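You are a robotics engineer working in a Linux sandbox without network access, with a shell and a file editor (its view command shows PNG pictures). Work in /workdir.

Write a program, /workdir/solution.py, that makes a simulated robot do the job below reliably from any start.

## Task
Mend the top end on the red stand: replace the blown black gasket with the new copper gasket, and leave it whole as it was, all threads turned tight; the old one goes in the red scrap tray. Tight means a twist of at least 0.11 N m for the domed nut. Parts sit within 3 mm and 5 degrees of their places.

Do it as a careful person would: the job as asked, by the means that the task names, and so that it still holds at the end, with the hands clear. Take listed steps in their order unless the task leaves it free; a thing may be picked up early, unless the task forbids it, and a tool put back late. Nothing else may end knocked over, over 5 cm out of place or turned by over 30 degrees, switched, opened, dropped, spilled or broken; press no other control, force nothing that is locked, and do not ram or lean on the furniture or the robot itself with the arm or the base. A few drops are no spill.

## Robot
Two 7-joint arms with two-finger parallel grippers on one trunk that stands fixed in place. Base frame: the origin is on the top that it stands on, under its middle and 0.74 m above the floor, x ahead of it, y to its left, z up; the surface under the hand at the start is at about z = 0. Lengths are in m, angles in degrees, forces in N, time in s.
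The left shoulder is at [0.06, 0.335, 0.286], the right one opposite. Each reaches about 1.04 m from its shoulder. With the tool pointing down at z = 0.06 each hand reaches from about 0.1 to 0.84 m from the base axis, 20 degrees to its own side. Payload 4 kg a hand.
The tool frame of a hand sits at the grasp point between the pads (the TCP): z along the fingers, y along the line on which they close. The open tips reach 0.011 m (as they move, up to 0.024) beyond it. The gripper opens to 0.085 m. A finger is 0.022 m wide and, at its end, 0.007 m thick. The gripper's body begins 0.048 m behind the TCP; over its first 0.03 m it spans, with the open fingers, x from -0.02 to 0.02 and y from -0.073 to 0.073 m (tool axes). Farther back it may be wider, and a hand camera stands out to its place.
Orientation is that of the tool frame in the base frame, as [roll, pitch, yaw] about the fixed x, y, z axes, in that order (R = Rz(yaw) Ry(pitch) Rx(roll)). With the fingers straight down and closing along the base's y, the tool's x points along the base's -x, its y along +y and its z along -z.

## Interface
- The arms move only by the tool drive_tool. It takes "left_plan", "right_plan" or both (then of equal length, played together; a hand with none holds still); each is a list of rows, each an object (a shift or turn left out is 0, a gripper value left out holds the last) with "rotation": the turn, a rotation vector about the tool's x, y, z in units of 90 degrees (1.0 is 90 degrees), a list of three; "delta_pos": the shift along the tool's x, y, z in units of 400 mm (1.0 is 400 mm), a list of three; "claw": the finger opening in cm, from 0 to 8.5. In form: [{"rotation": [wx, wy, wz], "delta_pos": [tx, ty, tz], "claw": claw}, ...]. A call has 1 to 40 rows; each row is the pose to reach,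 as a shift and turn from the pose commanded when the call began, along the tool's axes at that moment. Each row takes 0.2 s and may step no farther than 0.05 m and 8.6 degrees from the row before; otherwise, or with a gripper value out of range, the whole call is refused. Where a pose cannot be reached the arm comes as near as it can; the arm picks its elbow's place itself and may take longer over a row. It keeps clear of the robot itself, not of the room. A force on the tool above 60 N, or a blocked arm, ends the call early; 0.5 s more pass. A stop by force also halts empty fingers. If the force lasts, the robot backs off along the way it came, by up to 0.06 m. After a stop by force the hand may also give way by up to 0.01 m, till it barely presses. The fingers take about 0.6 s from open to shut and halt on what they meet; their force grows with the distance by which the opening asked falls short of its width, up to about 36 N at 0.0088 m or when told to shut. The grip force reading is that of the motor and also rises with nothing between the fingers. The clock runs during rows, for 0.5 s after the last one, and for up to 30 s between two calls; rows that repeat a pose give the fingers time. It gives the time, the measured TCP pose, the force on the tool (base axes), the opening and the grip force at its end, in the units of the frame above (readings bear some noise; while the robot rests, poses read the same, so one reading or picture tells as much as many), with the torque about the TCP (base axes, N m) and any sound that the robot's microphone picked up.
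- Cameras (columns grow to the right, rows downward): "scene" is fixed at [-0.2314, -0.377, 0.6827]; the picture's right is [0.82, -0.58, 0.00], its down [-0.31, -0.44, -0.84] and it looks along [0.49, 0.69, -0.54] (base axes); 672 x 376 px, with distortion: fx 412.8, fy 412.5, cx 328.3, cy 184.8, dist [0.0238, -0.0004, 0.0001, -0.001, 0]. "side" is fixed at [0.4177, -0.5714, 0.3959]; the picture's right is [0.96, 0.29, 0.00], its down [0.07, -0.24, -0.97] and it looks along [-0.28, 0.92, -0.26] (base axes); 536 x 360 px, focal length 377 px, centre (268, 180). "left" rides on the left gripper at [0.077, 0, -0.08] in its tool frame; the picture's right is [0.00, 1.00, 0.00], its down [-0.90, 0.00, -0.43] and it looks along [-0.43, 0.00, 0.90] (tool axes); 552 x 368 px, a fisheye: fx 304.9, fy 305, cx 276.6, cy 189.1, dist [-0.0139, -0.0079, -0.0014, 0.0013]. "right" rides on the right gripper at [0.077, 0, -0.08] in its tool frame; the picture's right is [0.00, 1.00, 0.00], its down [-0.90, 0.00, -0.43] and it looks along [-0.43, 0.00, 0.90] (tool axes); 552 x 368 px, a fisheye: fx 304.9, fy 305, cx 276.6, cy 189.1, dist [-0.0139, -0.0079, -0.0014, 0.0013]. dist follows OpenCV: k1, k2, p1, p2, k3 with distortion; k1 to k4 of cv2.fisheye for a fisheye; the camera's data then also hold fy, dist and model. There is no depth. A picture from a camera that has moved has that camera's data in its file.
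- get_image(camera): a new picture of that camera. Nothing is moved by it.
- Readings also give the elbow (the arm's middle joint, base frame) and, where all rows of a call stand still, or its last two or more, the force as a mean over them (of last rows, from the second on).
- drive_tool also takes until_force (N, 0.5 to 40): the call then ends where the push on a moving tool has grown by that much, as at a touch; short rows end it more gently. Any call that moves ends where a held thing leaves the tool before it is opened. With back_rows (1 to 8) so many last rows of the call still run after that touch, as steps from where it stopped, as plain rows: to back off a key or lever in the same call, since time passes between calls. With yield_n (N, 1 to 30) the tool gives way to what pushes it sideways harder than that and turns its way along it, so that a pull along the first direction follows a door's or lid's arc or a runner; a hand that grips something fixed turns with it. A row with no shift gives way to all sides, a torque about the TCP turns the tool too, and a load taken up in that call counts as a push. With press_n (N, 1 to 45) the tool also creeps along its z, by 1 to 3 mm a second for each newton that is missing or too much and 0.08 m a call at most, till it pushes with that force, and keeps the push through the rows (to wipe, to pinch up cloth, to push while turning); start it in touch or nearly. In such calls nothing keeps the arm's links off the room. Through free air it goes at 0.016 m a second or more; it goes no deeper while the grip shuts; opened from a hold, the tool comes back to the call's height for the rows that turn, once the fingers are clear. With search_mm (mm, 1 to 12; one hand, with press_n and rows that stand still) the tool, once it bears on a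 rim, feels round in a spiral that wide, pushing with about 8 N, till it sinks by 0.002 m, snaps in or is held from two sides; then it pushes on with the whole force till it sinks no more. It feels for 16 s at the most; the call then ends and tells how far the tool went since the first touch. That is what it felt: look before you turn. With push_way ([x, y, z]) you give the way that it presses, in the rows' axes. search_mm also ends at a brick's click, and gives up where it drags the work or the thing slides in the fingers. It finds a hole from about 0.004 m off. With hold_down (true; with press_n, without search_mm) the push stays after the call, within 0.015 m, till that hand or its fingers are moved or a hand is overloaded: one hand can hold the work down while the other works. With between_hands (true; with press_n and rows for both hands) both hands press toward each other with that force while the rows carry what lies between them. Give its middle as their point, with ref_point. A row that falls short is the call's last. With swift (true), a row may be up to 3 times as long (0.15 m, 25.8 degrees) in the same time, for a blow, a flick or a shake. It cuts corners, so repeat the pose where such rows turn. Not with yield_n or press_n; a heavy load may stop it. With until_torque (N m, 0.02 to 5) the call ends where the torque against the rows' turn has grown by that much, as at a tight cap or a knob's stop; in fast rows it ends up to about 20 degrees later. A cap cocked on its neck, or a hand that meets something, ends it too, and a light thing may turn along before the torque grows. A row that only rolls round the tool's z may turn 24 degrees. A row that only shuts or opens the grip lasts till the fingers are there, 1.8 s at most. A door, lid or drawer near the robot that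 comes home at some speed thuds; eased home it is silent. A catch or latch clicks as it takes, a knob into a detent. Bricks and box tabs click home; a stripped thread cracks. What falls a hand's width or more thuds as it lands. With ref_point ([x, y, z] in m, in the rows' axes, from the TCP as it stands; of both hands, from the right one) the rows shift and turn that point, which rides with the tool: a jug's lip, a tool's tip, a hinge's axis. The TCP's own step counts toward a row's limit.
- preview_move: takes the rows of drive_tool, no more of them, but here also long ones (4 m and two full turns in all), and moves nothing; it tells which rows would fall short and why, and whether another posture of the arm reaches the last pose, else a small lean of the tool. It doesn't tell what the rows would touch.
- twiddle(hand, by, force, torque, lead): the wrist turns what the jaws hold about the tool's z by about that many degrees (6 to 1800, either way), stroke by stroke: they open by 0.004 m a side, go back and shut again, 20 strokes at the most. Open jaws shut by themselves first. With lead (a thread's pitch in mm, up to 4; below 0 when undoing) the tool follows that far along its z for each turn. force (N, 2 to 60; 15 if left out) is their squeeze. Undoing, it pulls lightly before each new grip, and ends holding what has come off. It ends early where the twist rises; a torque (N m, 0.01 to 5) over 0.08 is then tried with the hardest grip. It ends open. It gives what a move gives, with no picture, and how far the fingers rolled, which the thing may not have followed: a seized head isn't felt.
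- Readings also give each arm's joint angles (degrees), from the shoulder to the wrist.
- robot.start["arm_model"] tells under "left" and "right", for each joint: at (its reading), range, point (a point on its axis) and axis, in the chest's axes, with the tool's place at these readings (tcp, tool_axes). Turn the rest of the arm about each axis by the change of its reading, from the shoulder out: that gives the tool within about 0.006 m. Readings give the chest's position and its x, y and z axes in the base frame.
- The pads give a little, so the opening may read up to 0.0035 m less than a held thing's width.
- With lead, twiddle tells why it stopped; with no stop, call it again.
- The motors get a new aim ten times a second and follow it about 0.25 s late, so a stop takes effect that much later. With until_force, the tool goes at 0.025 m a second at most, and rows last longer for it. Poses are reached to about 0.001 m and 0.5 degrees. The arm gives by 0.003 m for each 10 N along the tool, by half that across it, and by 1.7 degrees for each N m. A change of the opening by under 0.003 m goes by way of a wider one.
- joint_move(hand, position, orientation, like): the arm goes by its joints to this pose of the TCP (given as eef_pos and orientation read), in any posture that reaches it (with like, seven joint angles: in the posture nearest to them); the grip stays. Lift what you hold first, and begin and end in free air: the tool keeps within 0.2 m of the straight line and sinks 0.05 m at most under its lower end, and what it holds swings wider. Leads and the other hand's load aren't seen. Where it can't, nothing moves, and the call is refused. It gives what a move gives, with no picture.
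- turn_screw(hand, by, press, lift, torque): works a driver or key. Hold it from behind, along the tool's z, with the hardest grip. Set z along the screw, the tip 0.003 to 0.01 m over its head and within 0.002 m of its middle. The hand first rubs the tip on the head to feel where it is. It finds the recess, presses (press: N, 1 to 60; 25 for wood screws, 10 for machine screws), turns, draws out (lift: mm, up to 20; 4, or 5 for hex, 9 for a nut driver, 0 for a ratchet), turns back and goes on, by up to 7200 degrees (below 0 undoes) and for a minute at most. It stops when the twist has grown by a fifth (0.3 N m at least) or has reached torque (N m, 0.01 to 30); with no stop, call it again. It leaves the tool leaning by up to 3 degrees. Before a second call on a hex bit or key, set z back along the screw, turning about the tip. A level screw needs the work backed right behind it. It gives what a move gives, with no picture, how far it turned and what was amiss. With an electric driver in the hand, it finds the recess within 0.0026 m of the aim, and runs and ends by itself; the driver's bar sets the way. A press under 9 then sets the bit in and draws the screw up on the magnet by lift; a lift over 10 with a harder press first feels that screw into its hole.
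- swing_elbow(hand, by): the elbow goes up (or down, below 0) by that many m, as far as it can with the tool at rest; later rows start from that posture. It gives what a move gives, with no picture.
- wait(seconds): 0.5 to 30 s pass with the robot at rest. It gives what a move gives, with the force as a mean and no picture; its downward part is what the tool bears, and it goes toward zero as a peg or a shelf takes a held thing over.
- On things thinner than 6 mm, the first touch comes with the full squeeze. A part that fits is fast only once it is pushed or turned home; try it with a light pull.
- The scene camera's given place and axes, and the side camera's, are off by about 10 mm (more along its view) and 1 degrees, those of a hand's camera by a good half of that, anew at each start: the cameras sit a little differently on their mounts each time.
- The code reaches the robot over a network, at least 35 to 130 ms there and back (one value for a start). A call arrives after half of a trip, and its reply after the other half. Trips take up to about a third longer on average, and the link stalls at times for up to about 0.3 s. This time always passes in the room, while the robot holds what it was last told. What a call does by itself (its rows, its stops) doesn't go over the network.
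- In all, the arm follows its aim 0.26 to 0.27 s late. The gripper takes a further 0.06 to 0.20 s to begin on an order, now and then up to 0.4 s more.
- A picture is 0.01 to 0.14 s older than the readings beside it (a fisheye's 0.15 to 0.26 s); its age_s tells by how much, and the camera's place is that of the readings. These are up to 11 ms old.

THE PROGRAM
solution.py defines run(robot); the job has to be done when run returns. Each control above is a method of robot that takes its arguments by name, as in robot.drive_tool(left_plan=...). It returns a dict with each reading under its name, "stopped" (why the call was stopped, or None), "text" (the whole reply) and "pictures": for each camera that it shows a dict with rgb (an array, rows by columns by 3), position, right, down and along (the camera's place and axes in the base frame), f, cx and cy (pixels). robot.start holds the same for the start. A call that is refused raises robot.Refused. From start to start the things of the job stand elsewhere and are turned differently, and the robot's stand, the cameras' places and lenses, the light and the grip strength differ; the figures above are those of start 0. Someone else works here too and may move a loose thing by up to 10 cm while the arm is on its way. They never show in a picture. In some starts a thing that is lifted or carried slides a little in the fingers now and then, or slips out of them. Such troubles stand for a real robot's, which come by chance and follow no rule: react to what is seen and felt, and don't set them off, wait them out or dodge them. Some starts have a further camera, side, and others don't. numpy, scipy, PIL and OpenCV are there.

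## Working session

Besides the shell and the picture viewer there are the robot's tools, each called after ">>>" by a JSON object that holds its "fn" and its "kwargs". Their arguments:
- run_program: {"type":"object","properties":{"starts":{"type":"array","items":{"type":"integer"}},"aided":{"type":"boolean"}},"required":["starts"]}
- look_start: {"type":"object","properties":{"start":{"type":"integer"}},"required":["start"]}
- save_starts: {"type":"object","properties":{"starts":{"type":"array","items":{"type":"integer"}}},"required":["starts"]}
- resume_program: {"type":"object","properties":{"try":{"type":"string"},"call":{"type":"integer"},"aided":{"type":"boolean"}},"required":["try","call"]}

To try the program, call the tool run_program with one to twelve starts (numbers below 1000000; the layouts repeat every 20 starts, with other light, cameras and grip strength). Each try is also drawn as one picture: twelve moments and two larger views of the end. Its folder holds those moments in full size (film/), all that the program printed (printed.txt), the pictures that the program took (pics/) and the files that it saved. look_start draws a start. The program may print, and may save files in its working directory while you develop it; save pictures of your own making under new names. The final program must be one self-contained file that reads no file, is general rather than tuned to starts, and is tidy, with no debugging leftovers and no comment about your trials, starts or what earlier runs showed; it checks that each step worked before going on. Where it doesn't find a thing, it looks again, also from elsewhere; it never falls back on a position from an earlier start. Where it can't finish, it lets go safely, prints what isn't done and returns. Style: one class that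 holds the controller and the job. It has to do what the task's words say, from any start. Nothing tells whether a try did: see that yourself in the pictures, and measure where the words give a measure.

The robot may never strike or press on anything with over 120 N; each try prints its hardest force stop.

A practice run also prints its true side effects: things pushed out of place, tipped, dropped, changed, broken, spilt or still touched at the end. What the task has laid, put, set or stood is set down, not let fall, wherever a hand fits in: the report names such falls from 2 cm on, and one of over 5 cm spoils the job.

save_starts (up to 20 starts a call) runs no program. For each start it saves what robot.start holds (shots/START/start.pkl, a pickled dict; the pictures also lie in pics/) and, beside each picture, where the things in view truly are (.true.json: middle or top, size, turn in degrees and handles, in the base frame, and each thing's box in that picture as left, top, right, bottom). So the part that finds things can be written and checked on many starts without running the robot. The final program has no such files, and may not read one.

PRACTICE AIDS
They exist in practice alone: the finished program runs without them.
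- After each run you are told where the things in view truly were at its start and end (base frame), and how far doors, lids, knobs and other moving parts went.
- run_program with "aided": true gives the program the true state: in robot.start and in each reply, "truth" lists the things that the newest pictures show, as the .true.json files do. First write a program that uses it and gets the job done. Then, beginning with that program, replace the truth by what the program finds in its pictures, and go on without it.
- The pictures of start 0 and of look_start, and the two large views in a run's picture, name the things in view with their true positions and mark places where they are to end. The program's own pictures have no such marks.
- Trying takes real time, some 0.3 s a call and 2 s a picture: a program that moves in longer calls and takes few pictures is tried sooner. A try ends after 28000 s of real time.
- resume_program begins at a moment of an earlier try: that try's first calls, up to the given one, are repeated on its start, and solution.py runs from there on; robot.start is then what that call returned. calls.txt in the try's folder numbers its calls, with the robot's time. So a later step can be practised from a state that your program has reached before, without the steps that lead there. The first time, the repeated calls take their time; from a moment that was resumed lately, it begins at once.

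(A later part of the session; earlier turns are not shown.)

>>> {"fn": "run_program", "kwargs": {"starts": [185,186,187,188,189,190,191,192,193,194,195,196]}}

```text
start 185: the program ran to its end; ended at 1259 s after 566 calls; force stops 0; side effects: none; picture: runs/039_start185/film.png
truly, at the start (base frame, m): new copper gasket middle [0.326, 0.077, 0.021], turned -89.0 degrees; finned cylinder head middle [0.184, 0.209, 0.129], turned -90.0 degrees; camshaft middle [0.185, 0.215, 0.151], turned -90.0 degrees; rocker carrier middle [0.185, 0.205, 0.162], turned -90.0 degrees; domed nut middle [0.161, 0.234, 0.182], turned -90.0 degrees; domed nut middle [0.209, 0.234, 0.182], turned -90.0 degrees; domed nut middle [0.161, 0.176, 0.182], turned -90.0 degrees; domed nut middle [0.209, 0.176, 0.182], turned -90.0 degrees; blown black gasket middle [0.185, 0.195, 0.097], turned -90.0 degrees; scrap tray top [0.172, 0.015, 0.004], turned -90.0 degrees; top end leaflet middle [0.513, 0.25, 0.133], turned -86.0 degrees; steel parts pan middle [0.315, 0.38, 0.008], turned -90.0 degrees; wooden gasket rest middle [0.325, 0.092, 0.01], turned -89.0 degrees; folded grey shorts middle [0.342, 0.712, 0.024], turned 1.0 degrees; folded grey shorts middle [0.356, 0.705, 0.008], turned -1.0 degrees; ramp plate middle [0.35, -0.15, 0.007], turned -90.0 degrees
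truly, at the end (base frame, m): new copper gasket middle [0.185, 0.194, 0.097], turned -91.0 degrees; finned cylinder head middle [0.185, 0.209, 0.129], turned -90.0 degrees; camshaft middle [0.186, 0.215, 0.151], turned -90.0 degrees; rocker carrier middle [0.184, 0.205, 0.162], turned -90.0 degrees; domed nut middle [0.161, 0.234, 0.182], turned -100.0 degrees; domed nut middle [0.209, 0.234, 0.182], turned 130.0 degrees; domed nut middle [0.161, 0.176, 0.182], turned 132.0 degrees; domed nut middle [0.209, 0.176, 0.182], turned 130.0 degrees; blown black gasket middle [0.171, 0.02, 0.005], turned -91.0 degrees; scrap tray top [0.172, 0.015, 0.004], turned -90.0 degrees; red scrap tray middle [0.172, 0.015, 0.012], turned -90.0 degrees; wooden gasket rest middle [0.325, 0.092, 0.01], turned -89.0 degrees; steel parts pan middle [0.315, 0.38, 0.008], turned -90.0 degrees; beige shorts middle [0.037, 0.711, 0.028], its own corners (two of the hem, then the upper outer ends) [[-0.037, 0.703, 0.001], [0.053, 0.804, 0.002], [0.003, 0.761, 0.023], [0.137, 0.75, 0.001]], the middle of its top edge [0.099, 0.765, 0.017], 20% lying open; top end leaflet middle [0.513, 0.25, 0.133], turned -86.0 degrees
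nut 1 is tight: 0.25 N m
nut 2 is tight: 0.21 N m
nut 3 is tight: 0.21 N m
nut 4 is tight: 0.29 N m
The top end is mended.

start 186: the program ran to its end; ended at 1219 s after 525 calls; force stops 0; side effects: none; picture: runs/039_start186/film.png
truly, at the start (base frame, m): new copper gasket middle [0.318, 0.024, 0.021], turned -97.0 degrees; finned cylinder head middle [0.184, 0.159, 0.129], turned -90.0 degrees; camshaft middle [0.185, 0.165, 0.151], turned -90.0 degrees; rocker carrier middle [0.185, 0.155, 0.162], turned -90.0 degrees; domed nut middle [0.161, 0.184, 0.182], turned -90.0 degrees; domed nut middle [0.209, 0.184, 0.182], turned -90.0 degrees; domed nut middle [0.161, 0.126, 0.182], turned -90.0 degrees; domed nut middle [0.209, 0.126, 0.182], turned -90.0 degrees; blown black gasket middle [0.185, 0.145, 0.097], turned -90.0 degrees; scrap tray top [0.172, -0.035, 0.004], turned -90.0 degrees; top end leaflet middle [0.496, 0.204, 0.133], turned -94.0 degrees; wooden gasket rest middle [0.32, 0.04, 0.01], turned -97.0 degrees; steel parts pan middle [0.315, 0.33, 0.008], turned -90.0 degrees; folded grey shorts middle [0.342, 0.662, 0.024], turned 1.0 degrees; folded grey shorts middle [0.356, 0.655, 0.008], turned -1.0 degrees
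truly, at the end (base frame, m): new copper gasket middle [0.185, 0.145, 0.097], turned -90.0 degrees; finned cylinder head middle [0.183, 0.158, 0.129], turned -90.0 degrees; camshaft middle [0.184, 0.165, 0.151], turned -90.0 degrees; rocker carrier middle [0.184, 0.155, 0.162], turned -90.0 degrees; domed nut middle [0.161, 0.184, 0.182], turned 136.0 degrees; domed nut middle [0.209, 0.184, 0.182], turned 123.0 degrees; domed nut middle [0.161, 0.126, 0.182], turned 133.0 degrees; domed nut middle [0.209, 0.126, 0.182], turned 129.0 degrees; blown black gasket middle [0.173, -0.042, 0.005], turned 89.0 degrees; scrap tray top [0.172, -0.035, 0.004], turned -90.0 degrees; red scrap tray middle [0.172, -0.035, 0.012], turned -90.0 degrees; wooden gasket rest middle [0.32, 0.04, 0.01], turned -97.0 degrees; steel parts pan middle [0.315, 0.33, 0.008], turned -90.0 degrees; beige shorts middle [0.037, 0.661, 0.028], its own corners (two of the hem, then the upper outer ends) [[-0.037, 0.653, 0.001], [0.053, 0.754, 0.002], [0.003, 0.711, 0.023], [0.137, 0.7, 0.001]], the middle of its top edge [0.099, 0.715, 0.017], 20% lying open; top end leaflet middle [0.496, 0.204, 0.133], turned -94.0 degrees
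nut 1 is tight: 0.26 N m
nut 2 is tight: 0.22 N m
nut 3 is tight: 0.24 N m
nut 4 is tight: 0.27 N m
The top end is mended.

start 187: the program ran to its end; ended at 1248 s after 538 calls; force stops 0; side effects: none; picture: runs/039_start187/film.png
truly, at the start (base frame, m): new copper gasket middle [0.412, 0.085, 0.021], turned -90.0 degrees; finned cylinder head middle [0.284, 0.208, 0.129], turned -90.0 degrees; camshaft middle [0.285, 0.215, 0.151], turned -90.0 degrees; rocker carrier middle [0.285, 0.205, 0.162], turned -90.0 degrees; domed nut middle [0.261, 0.234, 0.182], turned -90.0 degrees; domed nut middle [0.309, 0.234, 0.182], turned -90.0 degrees; domed nut middle [0.261, 0.176, 0.182], turned -90.0 degrees; domed nut middle [0.309, 0.176, 0.182], turned -90.0 degrees; blown black gasket middle [0.285, 0.195, 0.097], turned -90.0 degrees; scrap tray top [0.272, 0.015, 0.004], turned -90.0 degrees; steel parts pan middle [0.415, 0.38, 0.008], turned -90.0 degrees; folded grey shorts middle [0.442, 0.711, 0.024], turned 1.0 degrees; folded grey shorts middle [0.456, 0.704, 0.008], turned -1.0 degrees
truly, at the end (base frame, m): new copper gasket middle [0.285, 0.194, 0.097], turned -90.0 degrees; finned cylinder head middle [0.283, 0.209, 0.129], turned -90.0 degrees; camshaft middle [0.284, 0.215, 0.151], turned -90.0 degrees; rocker carrier middle [0.284, 0.205, 0.162], turned -90.0 degrees; domed nut middle [0.261, 0.234, 0.182], turned 130.0 degrees; domed nut middle [0.309, 0.234, 0.182], turned -173.0 degrees; domed nut middle [0.261, 0.176, 0.182], turned 128.0 degrees; domed nut middle [0.309, 0.176, 0.182], turned 123.0 degrees; blown black gasket middle [0.272, 0.024, 0.005], turned -91.0 degrees; scrap tray top [0.272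, 0.015, 0.004], turned -90.0 degrees; red scrap tray middle [0.272, 0.015, 0.012], turned -90.0 degrees; wooden gasket rest middle [0.412, 0.1, 0.01], turned -90.0 degrees; steel parts pan middle [0.415, 0.38, 0.008], turned -90.0 degrees; top end leaflet middle [0.585, 0.192, 0.133], turned -91.0 degrees; beige shorts middle [0.138, 0.711, 0.028], its own corners (two of the hem, then the upper outer ends) [[0.063, 0.703, 0.001], [0.153, 0.804, 0.002], [0.103, 0.761, 0.023], [0.237, 0.75, 0.001]], the middle of its top edge [0.199, 0.765, 0.017], 20% lying open
The nut has slipped out of the fingers.
nut 3 is not where it should be: looking for it.
nut 1 is tight: 0.20 N m
nut 2 is tight: 0.24 N m
nut 3 is tight: 0.24 N m
nut 4 is tight: 0.24 N m
The top end is mended.

start 188: the program ran to its end; ended at 1511 s after 686 calls; force stops 0; side effects: none; picture: runs/039_start188/film.png
truly, at the start (base frame, m): new copper gasket middle [0.315, 0.127, 0.021], turned -95.0 degrees; finned cylinder head middle [0.184, 0.259, 0.129], turned -90.0 degrees; camshaft middle [0.185, 0.265, 0.151], turned -90.0 degrees; rocker carrier middle [0.185, 0.255, 0.162], turned -90.0 degrees; domed nut middle [0.161, 0.284, 0.182], turned -90.0 degrees; domed nut middle [0.209, 0.284, 0.182], turned -90.0 degrees; domed nut middle [0.161, 0.226, 0.182], turned -90.0 degrees; domed nut middle [0.209, 0.226, 0.182], turned -90.0 degrees; blown black gasket middle [0.185, 0.245, 0.097], turned -90.0 degrees; scrap tray top [0.172, 0.065, 0.004], turned -90.0 degrees; top end leaflet middle [0.498, 0.257, 0.133], turned -89.0 degrees; wooden gasket rest middle [0.317, 0.142, 0.01], turned -95.0 degrees; ramp plate middle [0.35, -0.1, 0.007], turned -90.0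 degrees; black starter ratchet middle [0.25, -0.1, 0.005], turned -90.0 degrees; red scrap tray middle [0.172, 0.065, 0.012], turned -90.0 degrees; long steel sleeve middle [0.175, -0.105, 0.02], turned -90.0 degrees
truly, at the end (base frame, m): new copper gasket middle [0.185, 0.244, 0.097], turned -90.0 degrees; finned cylinder head middle [0.184, 0.258, 0.129], turned -90.0 degrees; camshaft middle [0.185, 0.265, 0.151], turned -90.0 degrees; rocker carrier middle [0.184, 0.255, 0.162], turned -90.0 degrees; domed nut middle [0.161, 0.284, 0.182], turned -118.0 degrees; domed nut middle [0.209, 0.284, 0.182], turned 86.0 degrees; domed nut middle [0.161, 0.226, 0.182], turned -99.0 degrees; domed nut middle [0.209, 0.226, 0.182], turned 170.0 degrees; blown black gasket middle [0.173, 0.074, 0.005], turned -90.0 degrees; scrap tray top [0.172, 0.065, 0.004], turned -90.0 degrees; wooden gasket rest middle [0.317, 0.142, 0.01], turned -95.0 degrees; steel parts pan middle [0.315, 0.43, 0.008], turned -90.0 degrees; red scrap tray middle [0.172, 0.065, 0.012], turned -90.0 degrees; top end leaflet middle [0.499, 0.258, 0.133], turned -89.0 degrees; beige shorts middle [0.037, 0.761, 0.028], its own corners (two of the hem, then the upper outer ends) [[-0.037, 0.753, 0.001], [0.053, 0.854, 0.002], [0.003, 0.811, 0.023], [0.137, 0.8, 0.001]], the middle of its top edge [0.099, 0.815, 0.017], 20% lying open
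nut 1 is not where it should be: looking for it.
nut 1 is tight: 0.28 N m
nut 2 is tight: 0.20 N m
nut 3 is tight: 0.21 N m
nut 4 is tight: 0.21 N m
The top end is mended.

start 189: the program ran to its end; ended at 1188 s after 505 calls; force stops 0; side effects: none; picture: runs/039_start189/film.png
truly, at the start (base frame, m): new copper gasket middle [0.429, 0.062, 0.021], turned -99.0 degrees; finned cylinder head middle [0.284, 0.109, 0.129], turned -90.0 degrees; camshaft middle [0.285, 0.115, 0.151], turned -90.0 degrees; rocker carrier middle [0.285, 0.105, 0.162], turned -90.0 degrees; domed nut middle [0.261, 0.134, 0.182], turned -90.0 degrees; domed nut middle [0.309, 0.134, 0.182], turned -90.0 degrees; domed nut middle [0.261, 0.076, 0.182], turned -90.0 degrees; domed nut middle [0.309, 0.076, 0.182], turned -90.0 degrees; blown black gasket middle [0.285, 0.095, 0.097], turned -90.0 degrees; scrap tray top [0.272, -0.085, 0.004], turned -90.0 degrees; steel parts pan middle [0.415, 0.28, 0.008], turned -90.0 degrees; top end leaflet middle [0.618, 0.146, 0.133], turned -90.0 degrees; red scrap tray middle [0.272, -0.085, 0.012], turned -90.0 degrees; long steel sleeve middle [0.275, -0.255, 0.02], turned -90.0 degrees; black starter ratchet middle [0.35, -0.25, 0.005], turned -90.0 degrees; wooden gasket rest middle [0.431, 0.078, 0.01], turned -99.0 degrees
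truly, at the end (base frame, m): new copper gasket middle [0.285, 0.095, 0.097], turned -90.0 degrees; finned cylinder head middle [0.284, 0.108, 0.129], turned -90.0 degrees; camshaft middle [0.285, 0.114, 0.151], turned -90.0 degrees; rocker carrier middle [0.285, 0.105, 0.162], turned -90.0 degrees; domed nut middle [0.261, 0.134, 0.182], turned 129.0 degrees; domed nut middle [0.309, 0.134, 0.182], turned 123.0 degrees; domed nut middle [0.261, 0.076, 0.182], turned 125.0 degrees; domed nut middle [0.309, 0.076, 0.182], turned 122.0 degrees; blown black gasket middle [0.271, -0.076, 0.005], turned -90.0 degrees; scrap tray top [0.272, -0.085, 0.004], turned -90.0 degrees; wooden gasket rest middle [0.431, 0.078, 0.01], turned -99.0 degrees; red scrap tray middle [0.272, -0.085, 0.012], turned -90.0 degrees; steel parts pan middle [0.415, 0.28, 0.008], turned -90.0 degrees; beige shorts middle [0.137, 0.611, 0.028], its own corners (two of the hem, then the upper outer ends) [[0.063, 0.603, 0.001], [0.153, 0.704, 0.002], [0.103, 0.661, 0.023], [0.237, 0.65, 0.001]], the middle of its top edge [0.199, 0.665, 0.017], 20% lying open; top end leaflet middle [0.618, 0.146, 0.133], turned -90.0 degrees
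nut 1 is tight: 0.21 N m
nut 2 is tight: 0.20 N m
nut 3 is tight: 0.20 N m
nut 4 is tight: 0.22 N m
The top end is mended.

start 190: the program ran to its end; ended at 1186 s after 504 calls; force stops 0; side effects: none; picture: runs/039_start190/film.png
truly, at the start (base frame, m): new copper gasket middle [0.417, -0.104, 0.021], turned -93.0 degrees; finned cylinder head middle [0.284, 0.108, 0.129], turned -90.0 degrees; camshaft middle [0.285, 0.115, 0.151], turned -90.0 degrees; rocker carrier middle [0.285, 0.105, 0.162], turned -90.0 degrees; domed nut middle [0.261, 0.134, 0.182], turned -90.0 degrees; domed nut middle [0.309, 0.134, 0.182], turned -90.0 degrees; domed nut middle [0.261, 0.076, 0.182], turned -90.0 degrees; domed nut middle [0.309, 0.076, 0.182], turned -90.0 degrees; blown black gasket middle [0.285, 0.095, 0.097], turned -90.0 degrees; scrap tray top [0.267, -0.053, 0.004], turned -99.0 degrees; top end leaflet middle [0.591, 0.148, 0.133], turned -86.0 degrees; wooden gasket rest middle [0.417, -0.089, 0.01], turned -93.0 degrees; steel parts pan middle [0.415, 0.28, 0.008], turned -90.0 degrees
truly, at the end (base frame, m): new copper gasket middle [0.284, 0.094, 0.097], turned -90.0 degrees; finned cylinder head middle [0.284, 0.108, 0.129], turned -90.0 degrees; camshaft middle [0.285, 0.114, 0.151], turned -90.0 degrees; rocker carrier middle [0.284, 0.105, 0.162], turned -90.0 degrees; domed nut middle [0.261, 0.134, 0.182], turned 124.0 degrees; domed nut middle [0.309, 0.134, 0.182], turned 56.0 degrees; domed nut middle [0.261, 0.076, 0.182], turned 103.0 degrees; domed nut middle [0.309, 0.076, 0.182], turned 118.0 degrees; blown black gasket middle [0.269, -0.044, 0.005], turned -99.0 degrees; scrap tray top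 [0.267, -0.053, 0.004], turned -99.0 degrees; red scrap tray middle [0.267, -0.053, 0.012], turned -99.0 degrees; steel parts pan middle [0.415, 0.28, 0.008], turned -90.0 degrees; wooden gasket rest middle [0.417, -0.089, 0.01], turned -93.0 degrees; top end leaflet middle [0.591, 0.148, 0.133], turned -86.0 degrees; beige shorts middle [0.138, 0.611, 0.028], its own corners (two of the hem, then the upper outer ends) [[0.063, 0.603, 0.001], [0.153, 0.704, 0.002], [0.103, 0.661, 0.023], [0.237, 0.65, 0.001]], the middle of its top edge [0.199, 0.665, 0.017], 20% lying open
nut 1 is tight: 0.26 N m
nut 2 is tight: 0.25 N m
nut 3 is tight: 0.25 N m
nut 4 is tight: 0.28 N m
The top end is mended.

start 191: the program ran to its end; ended at 1254 s after 510 calls; force stops 0; side effects: none; picture: runs/039_start191/film.png
truly, at the start (base frame, m): new copper gasket middle [0.415, -0.05, 0.021], turned -100.0 degrees; finned cylinder head middle [0.284, 0.159, 0.129], turned -90.0 degrees; camshaft middle [0.285, 0.165, 0.151], turned -90.0 degrees; rocker carrier middle [0.285, 0.155, 0.162], turned -90.0 degrees; domed nut middle [0.261, 0.184, 0.182], turned -90.0 degrees; domed nut middle [0.309, 0.184, 0.182], turned -90.0 degrees; domed nut middle [0.261, 0.126, 0.182], turned -90.0 degrees; domed nut middle [0.309, 0.126, 0.182], turned -90.0 degrees; blown black gasket middle [0.285, 0.145, 0.097], turned -90.0 degrees; scrap tray top [0.272, -0.035, 0.004], turned -90.0 degrees; steel parts pan middle [0.415, 0.33, 0.008], turned -90.0 degrees
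truly, at the end (base frame, m): new copper gasket middle [0.285, 0.144, 0.097], turned -90.0 degrees; finned cylinder head middle [0.284, 0.159, 0.129], turned -90.0 degrees; camshaft middle [0.285, 0.166, 0.151], turned -90.0 degrees; rocker carrier middle [0.286, 0.156, 0.162], turned -90.0 degrees; domed nut middle [0.261, 0.184, 0.182], turned 131.0 degrees; domed nut middle [0.309, 0.184, 0.182], turned 125.0 degrees; domed nut middle [0.261, 0.126, 0.182], turned 114.0 degrees; domed nut middle [0.309, 0.126, 0.182], turned 62.0 degrees; blown black gasket middle [0.272, -0.027, 0.005], turned -90.0 degrees; scrap tray top [0.272, -0.035, 0.004], turned -90.0 degrees; red scrap tray middle [0.272, -0.035, 0.012], turned -90.0 degrees; steel parts pan middle [0.415, 0.33, 0.008], turned -90.0 degrees; wooden gasket rest middle [0.418, -0.035, 0.01], turned -100.0 degrees; top end leaflet middle [0.587, 0.115, 0.133], turned -90.0 degrees; beige shorts middle [0.137, 0.661, 0.028], its own corners (two of the hem, then the upper outer ends) [[0.063, 0.653, 0.001], [0.153, 0.754, 0.002], [0.103, 0.711, 0.023], [0.237, 0.7, 0.001]], the middle of its top edge [0.199, 0.715, 0.017], 20% lying open
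nut 1 is tight: 0.21 N m
nut 2 is tight: 0.22 N m
nut 3 is tight: 0.21 N m
nut 4 is tight: 0.21 N m
The top end is mended.

start 192: the program ran to its end; ended at 1167 s after 496 calls; force stops 0; side effects: none; picture: runs/039_start192/film.png
truly, at the start (base frame, m): new copper gasket middle [0.32, -0.058, 0.021], turned -105.0 degrees; finned cylinder head middle [0.184, 0.108, 0.129], turned -90.0 degrees; camshaft middle [0.185, 0.115, 0.151], turned -90.0 degrees; rocker carrier middle [0.185, 0.105, 0.162], turned -90.0 degrees; domed nut middle [0.161, 0.134, 0.182], turned -90.0 degrees; domed nut middle [0.209, 0.134, 0.182], turned -90.0 degrees; domed nut middle [0.161, 0.076, 0.182], turned -90.0 degrees; domed nut middle [0.209, 0.076, 0.182], turned -90.0 degrees; blown black gasket middle [0.185, 0.095, 0.097], turned -90.0 degrees; scrap tray top [0.172, -0.085, 0.004], turned -90.0 degrees; top end leaflet middle [0.515, 0.119, 0.133], turned -89.0 degrees; wooden gasket rest middle [0.324, -0.043, 0.01], turned -105.0 degrees
truly, at the end (base frame, m): new copper gasket middle [0.185, 0.095, 0.097], turned -90.0 degrees; finned cylinder head middle [0.184, 0.109, 0.129], turned -90.0 degrees; camshaft middle [0.185, 0.115, 0.151], turned -90.0 degrees; rocker carrier middle [0.184, 0.105, 0.162], turned -90.0 degrees; domed nut middle [0.161, 0.134, 0.182], turned 138.0 degrees; domed nut middle [0.209, 0.134, 0.182], turned 132.0 degrees; domed nut middle [0.161, 0.076, 0.182], turned 137.0 degrees; domed nut middle [0.209, 0.076, 0.182], turned 132.0 degrees; blown black gasket middle [0.172, -0.09, 0.005], turned 90.0 degrees; scrap tray top [0.172, -0.085, 0.004], turned -90.0 degrees; red scrap tray middle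 [0.172, -0.085, 0.012], turned -90.0 degrees; wooden gasket rest middle [0.324, -0.043, 0.01], turned -105.0 degrees; steel parts pan middle [0.315, 0.28, 0.008], turned -90.0 degrees; beige shorts middle [0.038, 0.611, 0.028], its own corners (two of the hem, then the upper outer ends) [[-0.037, 0.603, 0.001], [0.053, 0.704, 0.002], [0.003, 0.661, 0.023], [0.137, 0.65, 0.001]], the middle of its top edge [0.099, 0.665, 0.017], 20% lying open; top end leaflet middle [0.515, 0.119, 0.133], turned -89.0 degrees
nut 1 is tight: 0.23 N m
nut 2 is tight: 0.21 N m
nut 3 is tight: 0.20 N m
nut 4 is tight: 0.20 N m
The top end is mended.

start 193: the program ran to its end; ended at 1192 s after 513 calls; force stops 0; side effects: none; picture: runs/039_start193/film.png
truly, at the start (base frame, m): new copper gasket middle [0.405, -0.081, 0.021], turned -99.0 degrees; finned cylinder head middle [0.284, 0.108, 0.129], turned -90.0 degrees; camshaft middle [0.285, 0.115, 0.151], turned -90.0 degrees; rocker carrier middle [0.285, 0.105, 0.162], turned -90.0 degrees; domed nut middle [0.261, 0.134, 0.182], turned -90.0 degrees; domed nut middle [0.309, 0.134, 0.182], turned -90.0 degrees; domed nut middle [0.261, 0.076, 0.182], turned -90.0 degrees; domed nut middle [0.309, 0.076, 0.182], turned -90.0 degrees; blown black gasket middle [0.285, 0.095, 0.097], turned -90.0 degrees; scrap tray top [0.272, -0.085, 0.004], turned -90.0 degrees; top end leaflet middle [0.603, 0.129, 0.133], turned -86.0 degrees; steel parts pan middle [0.415, 0.28, 0.008], turned -90.0 degrees; wooden gasket rest middle [0.408, -0.066, 0.01], turned -99.0 degrees; red scrap tray middle [0.272, -0.085, 0.012], turned -90.0 degrees; long steel sleeve middle [0.275, -0.255, 0.02], turned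 -90.0 degrees; black starter ratchet middle [0.35, -0.25, 0.005], turned -90.0 degrees
truly, at the end (base frame, m): new copper gasket middle [0.285, 0.094, 0.097], turned -90.0 degrees; finned cylinder head middle [0.283, 0.108, 0.129], turned -90.0 degrees; camshaft middle [0.284, 0.115, 0.151], turned -90.0 degrees; rocker carrier middle [0.284, 0.105, 0.162], turned -90.0 degrees; domed nut middle [0.261, 0.134, 0.182], turned 126.0 degrees; domed nut middle [0.309, 0.134, 0.182], turned 76.0 degrees; domed nut middle [0.261, 0.076, 0.182], turned 107.0 degrees; domed nut middle [0.309, 0.076, 0.182], turned 119.0 degrees; blown black gasket middle [0.27, -0.076, 0.005], turned -90.0 degrees; scrap tray top [0.272, -0.085, 0.004], turned -90.0 degrees; red scrap tray middle [0.272, -0.085, 0.012], turned -90.0 degrees; steel parts pan middle [0.415, 0.28, 0.008], turned -90.0 degrees; wooden gasket rest middle [0.408, -0.066, 0.01], turned -99.0 degrees; beige shorts middle [0.138, 0.611, 0.028], its own corners (two of the hem, then the upper outer ends) [[0.063, 0.603, 0.001], [0.153, 0.704, 0.002], [0.103, 0.661, 0.023], [0.237, 0.65, 0.001]], the middle of its top edge [0.199, 0.665, 0.017], 20% lying open; top end leaflet middle [0.603, 0.129, 0.133], turned -86.0 degrees
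nut 1 is tight: 0.23 N m
nut 2 is tight: 0.24 N m
nut 3 is tight: 0.23 N m
nut 4 is tight: 0.24 N m
The top end is mended.

start 194: the program ran to its end; ended at 1212 s after 617 calls; force stops 2, the hardest at 60 N; side effects: none; picture: runs/039_start194/film.png
truly, at the start (base frame, m): new copper gasket middle [0.317, 0.022, 0.021], turned -90.0 degrees; finned cylinder head middle [0.184, 0.108, 0.129], turned -90.0 degrees; camshaft middle [0.185, 0.115, 0.151], turned -90.0 degrees; rocker carrier middle [0.185, 0.105, 0.162], turned -90.0 degrees; domed nut middle [0.161, 0.134, 0.182], turned -90.0 degrees; domed nut middle [0.209, 0.134, 0.182], turned -90.0 degrees; domed nut middle [0.161, 0.076, 0.182], turned -90.0 degrees; domed nut middle [0.209, 0.076, 0.182], turned -90.0 degrees; blown black gasket middle [0.185, 0.095, 0.097], turned -90.0 degrees; scrap tray top [0.172, -0.085, 0.004], turned -90.0 degrees; top end leaflet middle [0.518, 0.086, 0.133], turned -90.0 degrees
truly, at the end (base frame, m): new copper gasket middle [0.186, 0.095, 0.097], turned -90.0 degrees; finned cylinder head middle [0.185, 0.108, 0.129], turned -90.0 degrees; camshaft middle [0.186, 0.115, 0.151], turned -90.0 degrees; rocker carrier middle [0.184, 0.104, 0.162], turned -90.0 degrees; domed nut middle [0.251, 0.232, 0.009], turned -119.0 degrees; domed nut middle [0.338, 0.165, 0.009], turned -90.0 degrees; domed nut middle [0.317, 0.117, 0.009], turned 118.0 degrees; domed nut middle [0.209, 0.076, 0.182], turned 116.0 degrees; blown black gasket middle [0.173, -0.093, 0.005], turned 89.0 degrees; scrap tray top [0.172, -0.085, 0.004], turned -90.0 degrees; top end leaflet middle [0.518, 0.086, 0.133], turned -90.0 degrees; beige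 shorts middle [0.038, 0.611, 0.028], its own corners (two of the hem, then the upper outer ends) [[-0.037, 0.603, 0.001], [0.053, 0.704, 0.002], [0.003, 0.661, 0.023], [0.137, 0.65, 0.001]], the middle of its top edge [0.099, 0.665, 0.017], 20% lying open; wooden gasket rest middle [0.317, 0.038, 0.01], turned -90.0 degrees
The nut has slipped out of the fingers.
nut 4 is not where it should be: looking for it.
The nut has slipped out of the fingers.
nut 2 is not where it should be: looking for it.
Could not screw on the nuts: nut 2 is nowhere to be seen.
Could not screw on the nuts: stopped in row 5 (right hand): the force on the tool passed its limit at 60 N (the readings are from after the stop); the commanded pose is now the measured one.
Could not screw on the nuts: stopped in row 5 (right hand): the force on the tool passed its limit at 60 N (the readings are from after the stop); the commanded pose is now the measured one.
Stopped. Not done: screw on the nuts, check that the nuts are tight, inspect the work.

start 195: the program ran to its end; ended at 1278 s after 587 calls; force stops 0; side effects: none; picture: runs/039_start195/film.png
truly, at the start (base frame, m): new copper gasket middle [0.341, 0.012, 0.021], turned -99.0 degrees; finned cylinder head middle [0.184, 0.108, 0.129], turned -90.0 degrees; camshaft middle [0.185, 0.115, 0.151], turned -90.0 degrees; rocker carrier middle [0.185, 0.105, 0.162], turned -90.0 degrees; domed nut middle [0.161, 0.134, 0.182], turned -90.0 degrees; domed nut middle [0.209, 0.134, 0.182], turned -90.0 degrees; domed nut middle [0.161, 0.076, 0.182], turned -90.0 degrees; domed nut middle [0.209, 0.076, 0.182], turned -90.0 degrees; blown black gasket middle [0.185, 0.095, 0.097], turned -90.0 degrees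; scrap tray top [0.172, -0.085, 0.004], turned -90.0 degrees; top end leaflet middle [0.519, 0.164, 0.133], turned -91.0 degrees; wooden gasket rest middle [0.343, 0.027, 0.01], turned -99.0 degrees; ramp plate middle [0.35, -0.25, 0.007], turned -90.0 degrees
truly, at the end (base frame, m): new copper gasket middle [0.186, 0.094, 0.097], turned -90.0 degrees; finned cylinder head middle [0.184, 0.109, 0.129], turned -90.0 degrees; camshaft middle [0.185, 0.115, 0.151], turned -90.0 degrees; rocker carrier middle [0.184, 0.106, 0.162], turned -90.0 degrees; domed nut middle [0.161, 0.134, 0.182], turned 131.0 degrees; domed nut middle [0.209, 0.134, 0.182], turned 125.0 degrees; domed nut middle [0.161, 0.076, 0.182], turned 129.0 degrees; domed nut middle [0.209, 0.076, 0.182], turned 125.0 degrees; blown black gasket middle [0.171, -0.09, 0.005], turned 90.0 degrees; scrap tray top [0.172, -0.085, 0.004], turned -90.0 degrees; red scrap tray middle [0.172, -0.085, 0.012], turned -90.0 degrees; wooden gasket rest middle [0.343, 0.027, 0.01], turned -99.0 degrees; steel parts pan middle [0.315, 0.28, 0.008], turned -90.0 degrees; beige shorts middle [0.038, 0.611, 0.028], its own corners (two of the hem, then the upper outer ends) [[-0.037, 0.603, 0.001], [0.053, 0.704, 0.002], [0.003, 0.661, 0.023], [0.137, 0.65, 0.001]], the middle of its top edge [0.099, 0.665, 0.017], 20% lying open; top end leaflet middle [0.519, 0.164, 0.133], turned -91.0 degrees
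The head has slipped out of the fingers.
nut 2 is not where it should be: looking for it.
nut 1 is tight: 0.25 N m
nut 2 is tight: 0.24 N m
nut 3 is tight: 0.30 N m
nut 4 is tight: 0.28 N m
The top end is mended.

start 196: the program ran to its end; ended at 1287 s after 555 calls; force stops 0; side effects: none; picture: runs/039_start196/film.png
truly, at the start (base frame, m): new copper gasket middle [0.346, 0.028, 0.021], turned -92.0 degrees; finned cylinder head middle [0.234, 0.209, 0.129], turned -90.0 degrees; camshaft middle [0.235, 0.215, 0.151], turned -90.0 degrees; rocker carrier middle [0.235, 0.205, 0.162], turned -90.0 degrees; domed nut middle [0.211, 0.234, 0.182], turned -90.0 degrees; domed nut middle [0.259, 0.234, 0.182], turned -90.0 degrees; domed nut middle [0.211, 0.176, 0.182], turned -90.0 degrees; domed nut middle [0.259, 0.176, 0.182], turned -90.0 degrees; blown black gasket middle [0.235, 0.195, 0.097], turned -90.0 degrees; scrap tray top [0.222, 0.015, 0.004], turned -90.0 degrees; top end leaflet middle [0.529, 0.251, 0.133], turned -90.0 degrees; wooden gasket rest middle [0.347, 0.043, 0.01], turned -92.0 degrees; ramp plate middle [0.4, -0.15, 0.007], turned -90.0 degrees
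truly, at the end (base frame, m): new copper gasket middle [0.235, 0.196, 0.097], turned -90.0 degrees; finned cylinder head middle [0.233, 0.209, 0.129], turned -90.0 degrees; camshaft middle [0.234, 0.215, 0.151], turned -90.0 degrees; rocker carrier middle [0.234, 0.205, 0.162], turned -90.0 degrees; domed nut middle [0.211, 0.234, 0.182], turned 141.0 degrees; domed nut middle [0.259, 0.234, 0.182], turned 135.0 degrees; domed nut middle [0.211, 0.176, 0.182], turned 139.0 degrees; domed nut middle [0.259, 0.176, 0.182], turned -107.0 degrees; blown black gasket middle [0.221, 0.024, 0.005], turned -90.0 degrees; scrap tray top [0.222, 0.015, 0.004], turned -90.0 degrees; red scrap tray middle [0.222, 0.015, 0.012], turned -90.0 degrees; wooden gasket rest middle [0.347, 0.043, 0.01], turned -92.0 degrees; steel parts pan middle [0.365, 0.38, 0.008], turned -90.0 degrees; top end leaflet middle [0.529, 0.251, 0.133], turned -90.0 degrees; beige shorts middle [0.087, 0.711, 0.028], its own corners (two of the hem, then the upper outer ends) [[0.013, 0.703, 0.001], [0.103, 0.804, 0.002], [0.053, 0.761, 0.023], [0.187, 0.75, 0.001]], the middle of its top edge [0.149, 0.765, 0.017], 20% lying open
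nut 1 is not where it should be: looking for it.
nut 1 is tight: 0.16 N m
nut 2 is tight: 0.18 N m
nut 3 is tight: 0.19 N m
nut 4 is tight: 0.16 N m
The top end is mended.
```

```bash
cd /workdir; grep -nE "^  =|DROP|PIC|STOP.*(left the|limit)" runs/039_start194/log.txt | cut -c1-250 | awk 'BEGIN{p=0} /put_on_head|fetch_nut/{p=1} p' | head -150
```

```text
310:   PIC 36 put_on_head.approach
311:  = spot(head [57.4,137.2,-0.6] 0.030) -> [57.3,137.1,-0.4]/[0.0,0.0,0.0] 
312:  = approach(head) -> ([57.3,137.1,-0.4]/[0.0,0.0,0.0] ([57.3,139.1,59.1] 90.012 0)) 
313:   PIC 37 put_on_head.straighten_carrier
314:  = straighten_carrier([57.3,137.1,-0.4]/[0.0,0.0,0.0]) -> False 
321:   PIC 38 take.see_held
322:  = see_held() -> True [58.1,137.5,12.0]/[-0.0,-0.0,0.0] rel [-2.3,1.3,59.7]/[-179.8,0.1,90.0]
323:  = take(head [57.3,137.1,-0.4]/[0.0,0.0,0.0] ([57.3,139.1,59.1] 90.012 0)) -> True 
327:   PIC 39 lower_onto_studs.see_held
328:  = see_held() -> True [185.2,103.1,197.8]/[-1.7,0.2,0.1] rel [-3.9,1.4,63.5]/[178.3,0.1,89.9]
332:   PIC 40 lower_onto_studs.see_held
333:  = see_held() -> True [186.7,104.6,97.4]/[-0.1,-0.1,0.1] rel [-4.4,1.0,63.7]/[177.9,0.1,89.9]
335:  = lower_onto_studs([185.9,104.7,97.0]/[0.0,0.0,-0.0] 0.065 8) -> True 
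338:   PIC 41 put_on_head.approach
339:  = spot(head [186.7,104.6,97.4] 0.030) -> [187.0,105.3,97.4]/[0.0,0.0,-0.1] 
340:  = approach(head) -> ([187.0,105.3,97.4]/[0.0,0.0,-0.1] ([187.0,107.3,156.9] 89.900 0)) 
344:   PIC 42 fetch_nut.still_stands
345:  = see_nut([282.4,-107.9,0.0] 0.330) -> [283.7,-107.7,0.0]/[0.0,0.0,45.0] 
346:  = still_stands(nut 1) -> True stud=[209.8,75.7,0.0] low=-80.273 high=219.727 place=[282.4,-107.9,0.0] centred=True heading=60.000
350:  = fetch_nut(nut 1) -> True stud=[209.8,75.7,0.0] low=-80.273 high=219.727 place=[282.4,-107.9,0.0] centred=True heading=60.000
354:  = measure_stroke(nut 1) -> True stud=[209.8,75.7,0.0] low=-80.273 high=219.727 place=[282.4,-107.9,0.0] centred=True heading=60.000
359:  = start_nut(nut 1) -> True 
365:  = comes_off(nut 1) -> False 
378:  = run_down(nut 1) -> 2180.626 
387:  = tighten(nut 1) -> 0.210 
392:   PIC 43 fetch_nut.still_stands
393:  = see_nut([294.0,170.7,0.0] 0.330) -> [294.0,169.7,0.0]/[0.0,0.0,30.0] 
394:  = still_stands(nut 2) -> True stud=[161.9,133.7,0.0] low=-72.390 high=227.610 place=[294.0,170.7,0.0] centred=True heading=60.000
399:  = fetch_nut(nut 2) -> True stud=[161.9,133.7,0.0] low=-72.390 high=227.610 place=[294.0,170.7,0.0] centred=True heading=60.000
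400:#405 909.0 travel<measure_stroke n29 [242.3,155.9,241.0] h11.6 F[-1.6,0.5,0.5] M[-0.05,-0.08,0.03] o0.2 g27.0  STOP stopped in row 17 (right hand): the held thing left the tool; the commanded pose is now the measured one {'heard': 'thud'} J[67.5,
401:  = measure_stroke(nut 2) -> False stud=[161.9,133.7,0.0] low=-72.390 high=227.610 place=[294.0,170.7,0.0] centred=True heading=60.000
402:  = start_nut(nut 2) -> False 
404:   PIC 44 suspects.look_from
406:   PIC 45 suspects.look_from
408:   PIC 46 suspects.look_from
410:   PIC 47 suspects.look_from
412:   PIC 48 suspects.look_from
414:   PIC 49 suspects.look_from
418:  = hover_over_nut(([254.9,230.7,27.5] 15.000 0)) -> True 
419:   PIC 50 recover_nut.find_nut
420:  = see_nut([254.9,230.7,0.0] 0.400 .) -> [249.7,233.4,0.0]/[0.0,0.0,30.0] 
421:  = find_nut(nut 2 ()) -> [249.7,233.4,0.0]/[0.0,0.0,30.0] 
429:  = pinch_nut(([249.7,233.4,27.5] 15.000 0)) -> False 
431:   PIC 51 suspects.look_from
433:   PIC 52 suspects.look_from
435:   PIC 53 suspects.look_from
437:   PIC 54 suspects.look_from
439:   PIC 55 suspects.look_from
441:   PIC 56 suspects.look_from
446:  = hover_over_nut(([247.9,234.7,27.5] -30.000 0)) -> True 
447:   PIC 57 recover_nut.find_nut
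448:  = see_nut([247.9,234.7,0.0] 0.400 .) -> [250.0,233.5,0.0]/[0.0,0.0,30.0] 
449:  = find_nut(nut 2 (([249.7,233.4,0.0] 15.000))) -> [250.0,233.5,0.0]/[0.0,0.0,30.0] 
457:  = pinch_nut(([250.0,233.5,27.5] -30.000 0)) -> False 
459:   PIC 58 suspects.look_from
461:   PIC 59 suspects.look_from
463:   PIC 60 suspects.look_from
465:   PIC 61 suspects.look_from
467:   PIC 62 suspects.look_from
469:   PIC 63 suspects.look_from
473:  = hover_over_nut(([254.9,230.7,27.5] 45.000 0)) -> True 
474:   PIC 64 recover_nut.find_nut
475:  = see_nut([254.9,230.7,0.0] 0.400 .) -> [250.3,233.2,0.0]/[0.0,0.0,30.0] 
476:  = find_nut(nut 2 (([249.7,233.4,0.0] 15.000) ([250.0,233.5,0.0] -30.000))) -> [250.3,233.2,0.0]/[0.0,0.0,30.0] 
483:  = pinch_nut(([250.3,233.2,27.5] 45.000 0)) -> False 
485:   PIC 65 suspects.look_from
487:   PIC 66 suspects.look_from
489:   PIC 67 suspects.look_from
491:   PIC 68 suspects.look_from
493:   PIC 69 suspects.look_from
495:   PIC 70 suspects.look_from
499:  = hover_over_nut(([310.9,126.7,27.5] -75.000 0)) -> True 
500:   PIC 71 recover_nut.find_nut
501:  = see_nut([310.9,126.7,0.0] 0.400 .) -> None 
504:   PIC 72 suspects.look_from
506:   PIC 73 suspects.look_from
508:   PIC 74 suspects.look_from
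510:   PIC 75 suspects.look_from
512:   PIC 76 suspects.look_from
514:   PIC 77 suspects.look_from
518:  = hover_over_nut(([310.9,126.7,27.5] -45.000 0)) -> True 
519:   PIC 78 recover_nut.find_nut
520:  = see_nut([310.9,126.7,0.0] 0.400 .) -> None 
525:  = hover_over_nut(([165.9,35.7,27.5] -90.000 -20)) -> False 
526:  = find_nut(nut 2 (([249.7,233.4,0.0] 15.000) ([250.0,233.5,0.0] -30.000) ([250.3,233.2,0.0] 45.000))) -> None 
529:  = measure_stroke(nut 2) -> True stud=[161.9,133.7,0.0] low=-72.390 high=227.610 place=[242.3,156.0,0.0] centred=False heading=60.000
533:  = unscrew(nut 2 0.181) -> None 
534:  = take_from_stud(nut 2 0.181) -> False 
535:  = recover_nut RAISED RuntimeError('nut 2 is nowhere to be seen')
536:  = park_nut RAISED RuntimeError('nut 2 is nowhere to be seen')
539:  = put_down() -> None 
544:#602 1185.9 travel<still_stands n20 [247.3,159.3,127.6] h58.8 F[0.6,-0.6,-0.6] M[0.0,-0.01,-0.01] o29.5 g0.2  STOP stopped in row 5 (right hand): the force on the tool passed its limit at 60 N (the readings are from after the  J[70.6,38.8,0.1,85.
545:  = still_stands RAISED RuntimeError('stopped in row 5 (right hand): the force on the tool passed its limit at 60 N (the readings are from after the stop); the commanded pose is now the measured one')
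546:  = fetch_nut RAISED RuntimeError('stopped in row 5 (right hand): the force on the tool passed its limit at 60 N (the readings are from after the stop); the commanded pose is now the measured one')
549:  = put_down() -> None 
554:#612 1202.7 travel<still_stands n20 [244.4,161.9,128.4] h59.2 F[-0.2,0.2,0.0] M[-0.01,0.02,-0.02] o30.5 g0.0  STOP stopped in row 5 (right hand): the force on the tool passed its limit at 60 N (the readings are from after the  J[71.3,38.3,0.4,86.
555:  = still_stands RAISED RuntimeError('stopped in row 5 (right hand): the force on the tool passed its limit at 60 N (the readings are from after the stop); the commanded pose is now the measured one')
556:  = fetch_nut RAISED RuntimeError('stopped in row 5 (right hand): the force on the tool passed its limit at 60 N (the readings are from after the stop); the commanded pose is now the measured one')
559:  = put_down() -> None 
```

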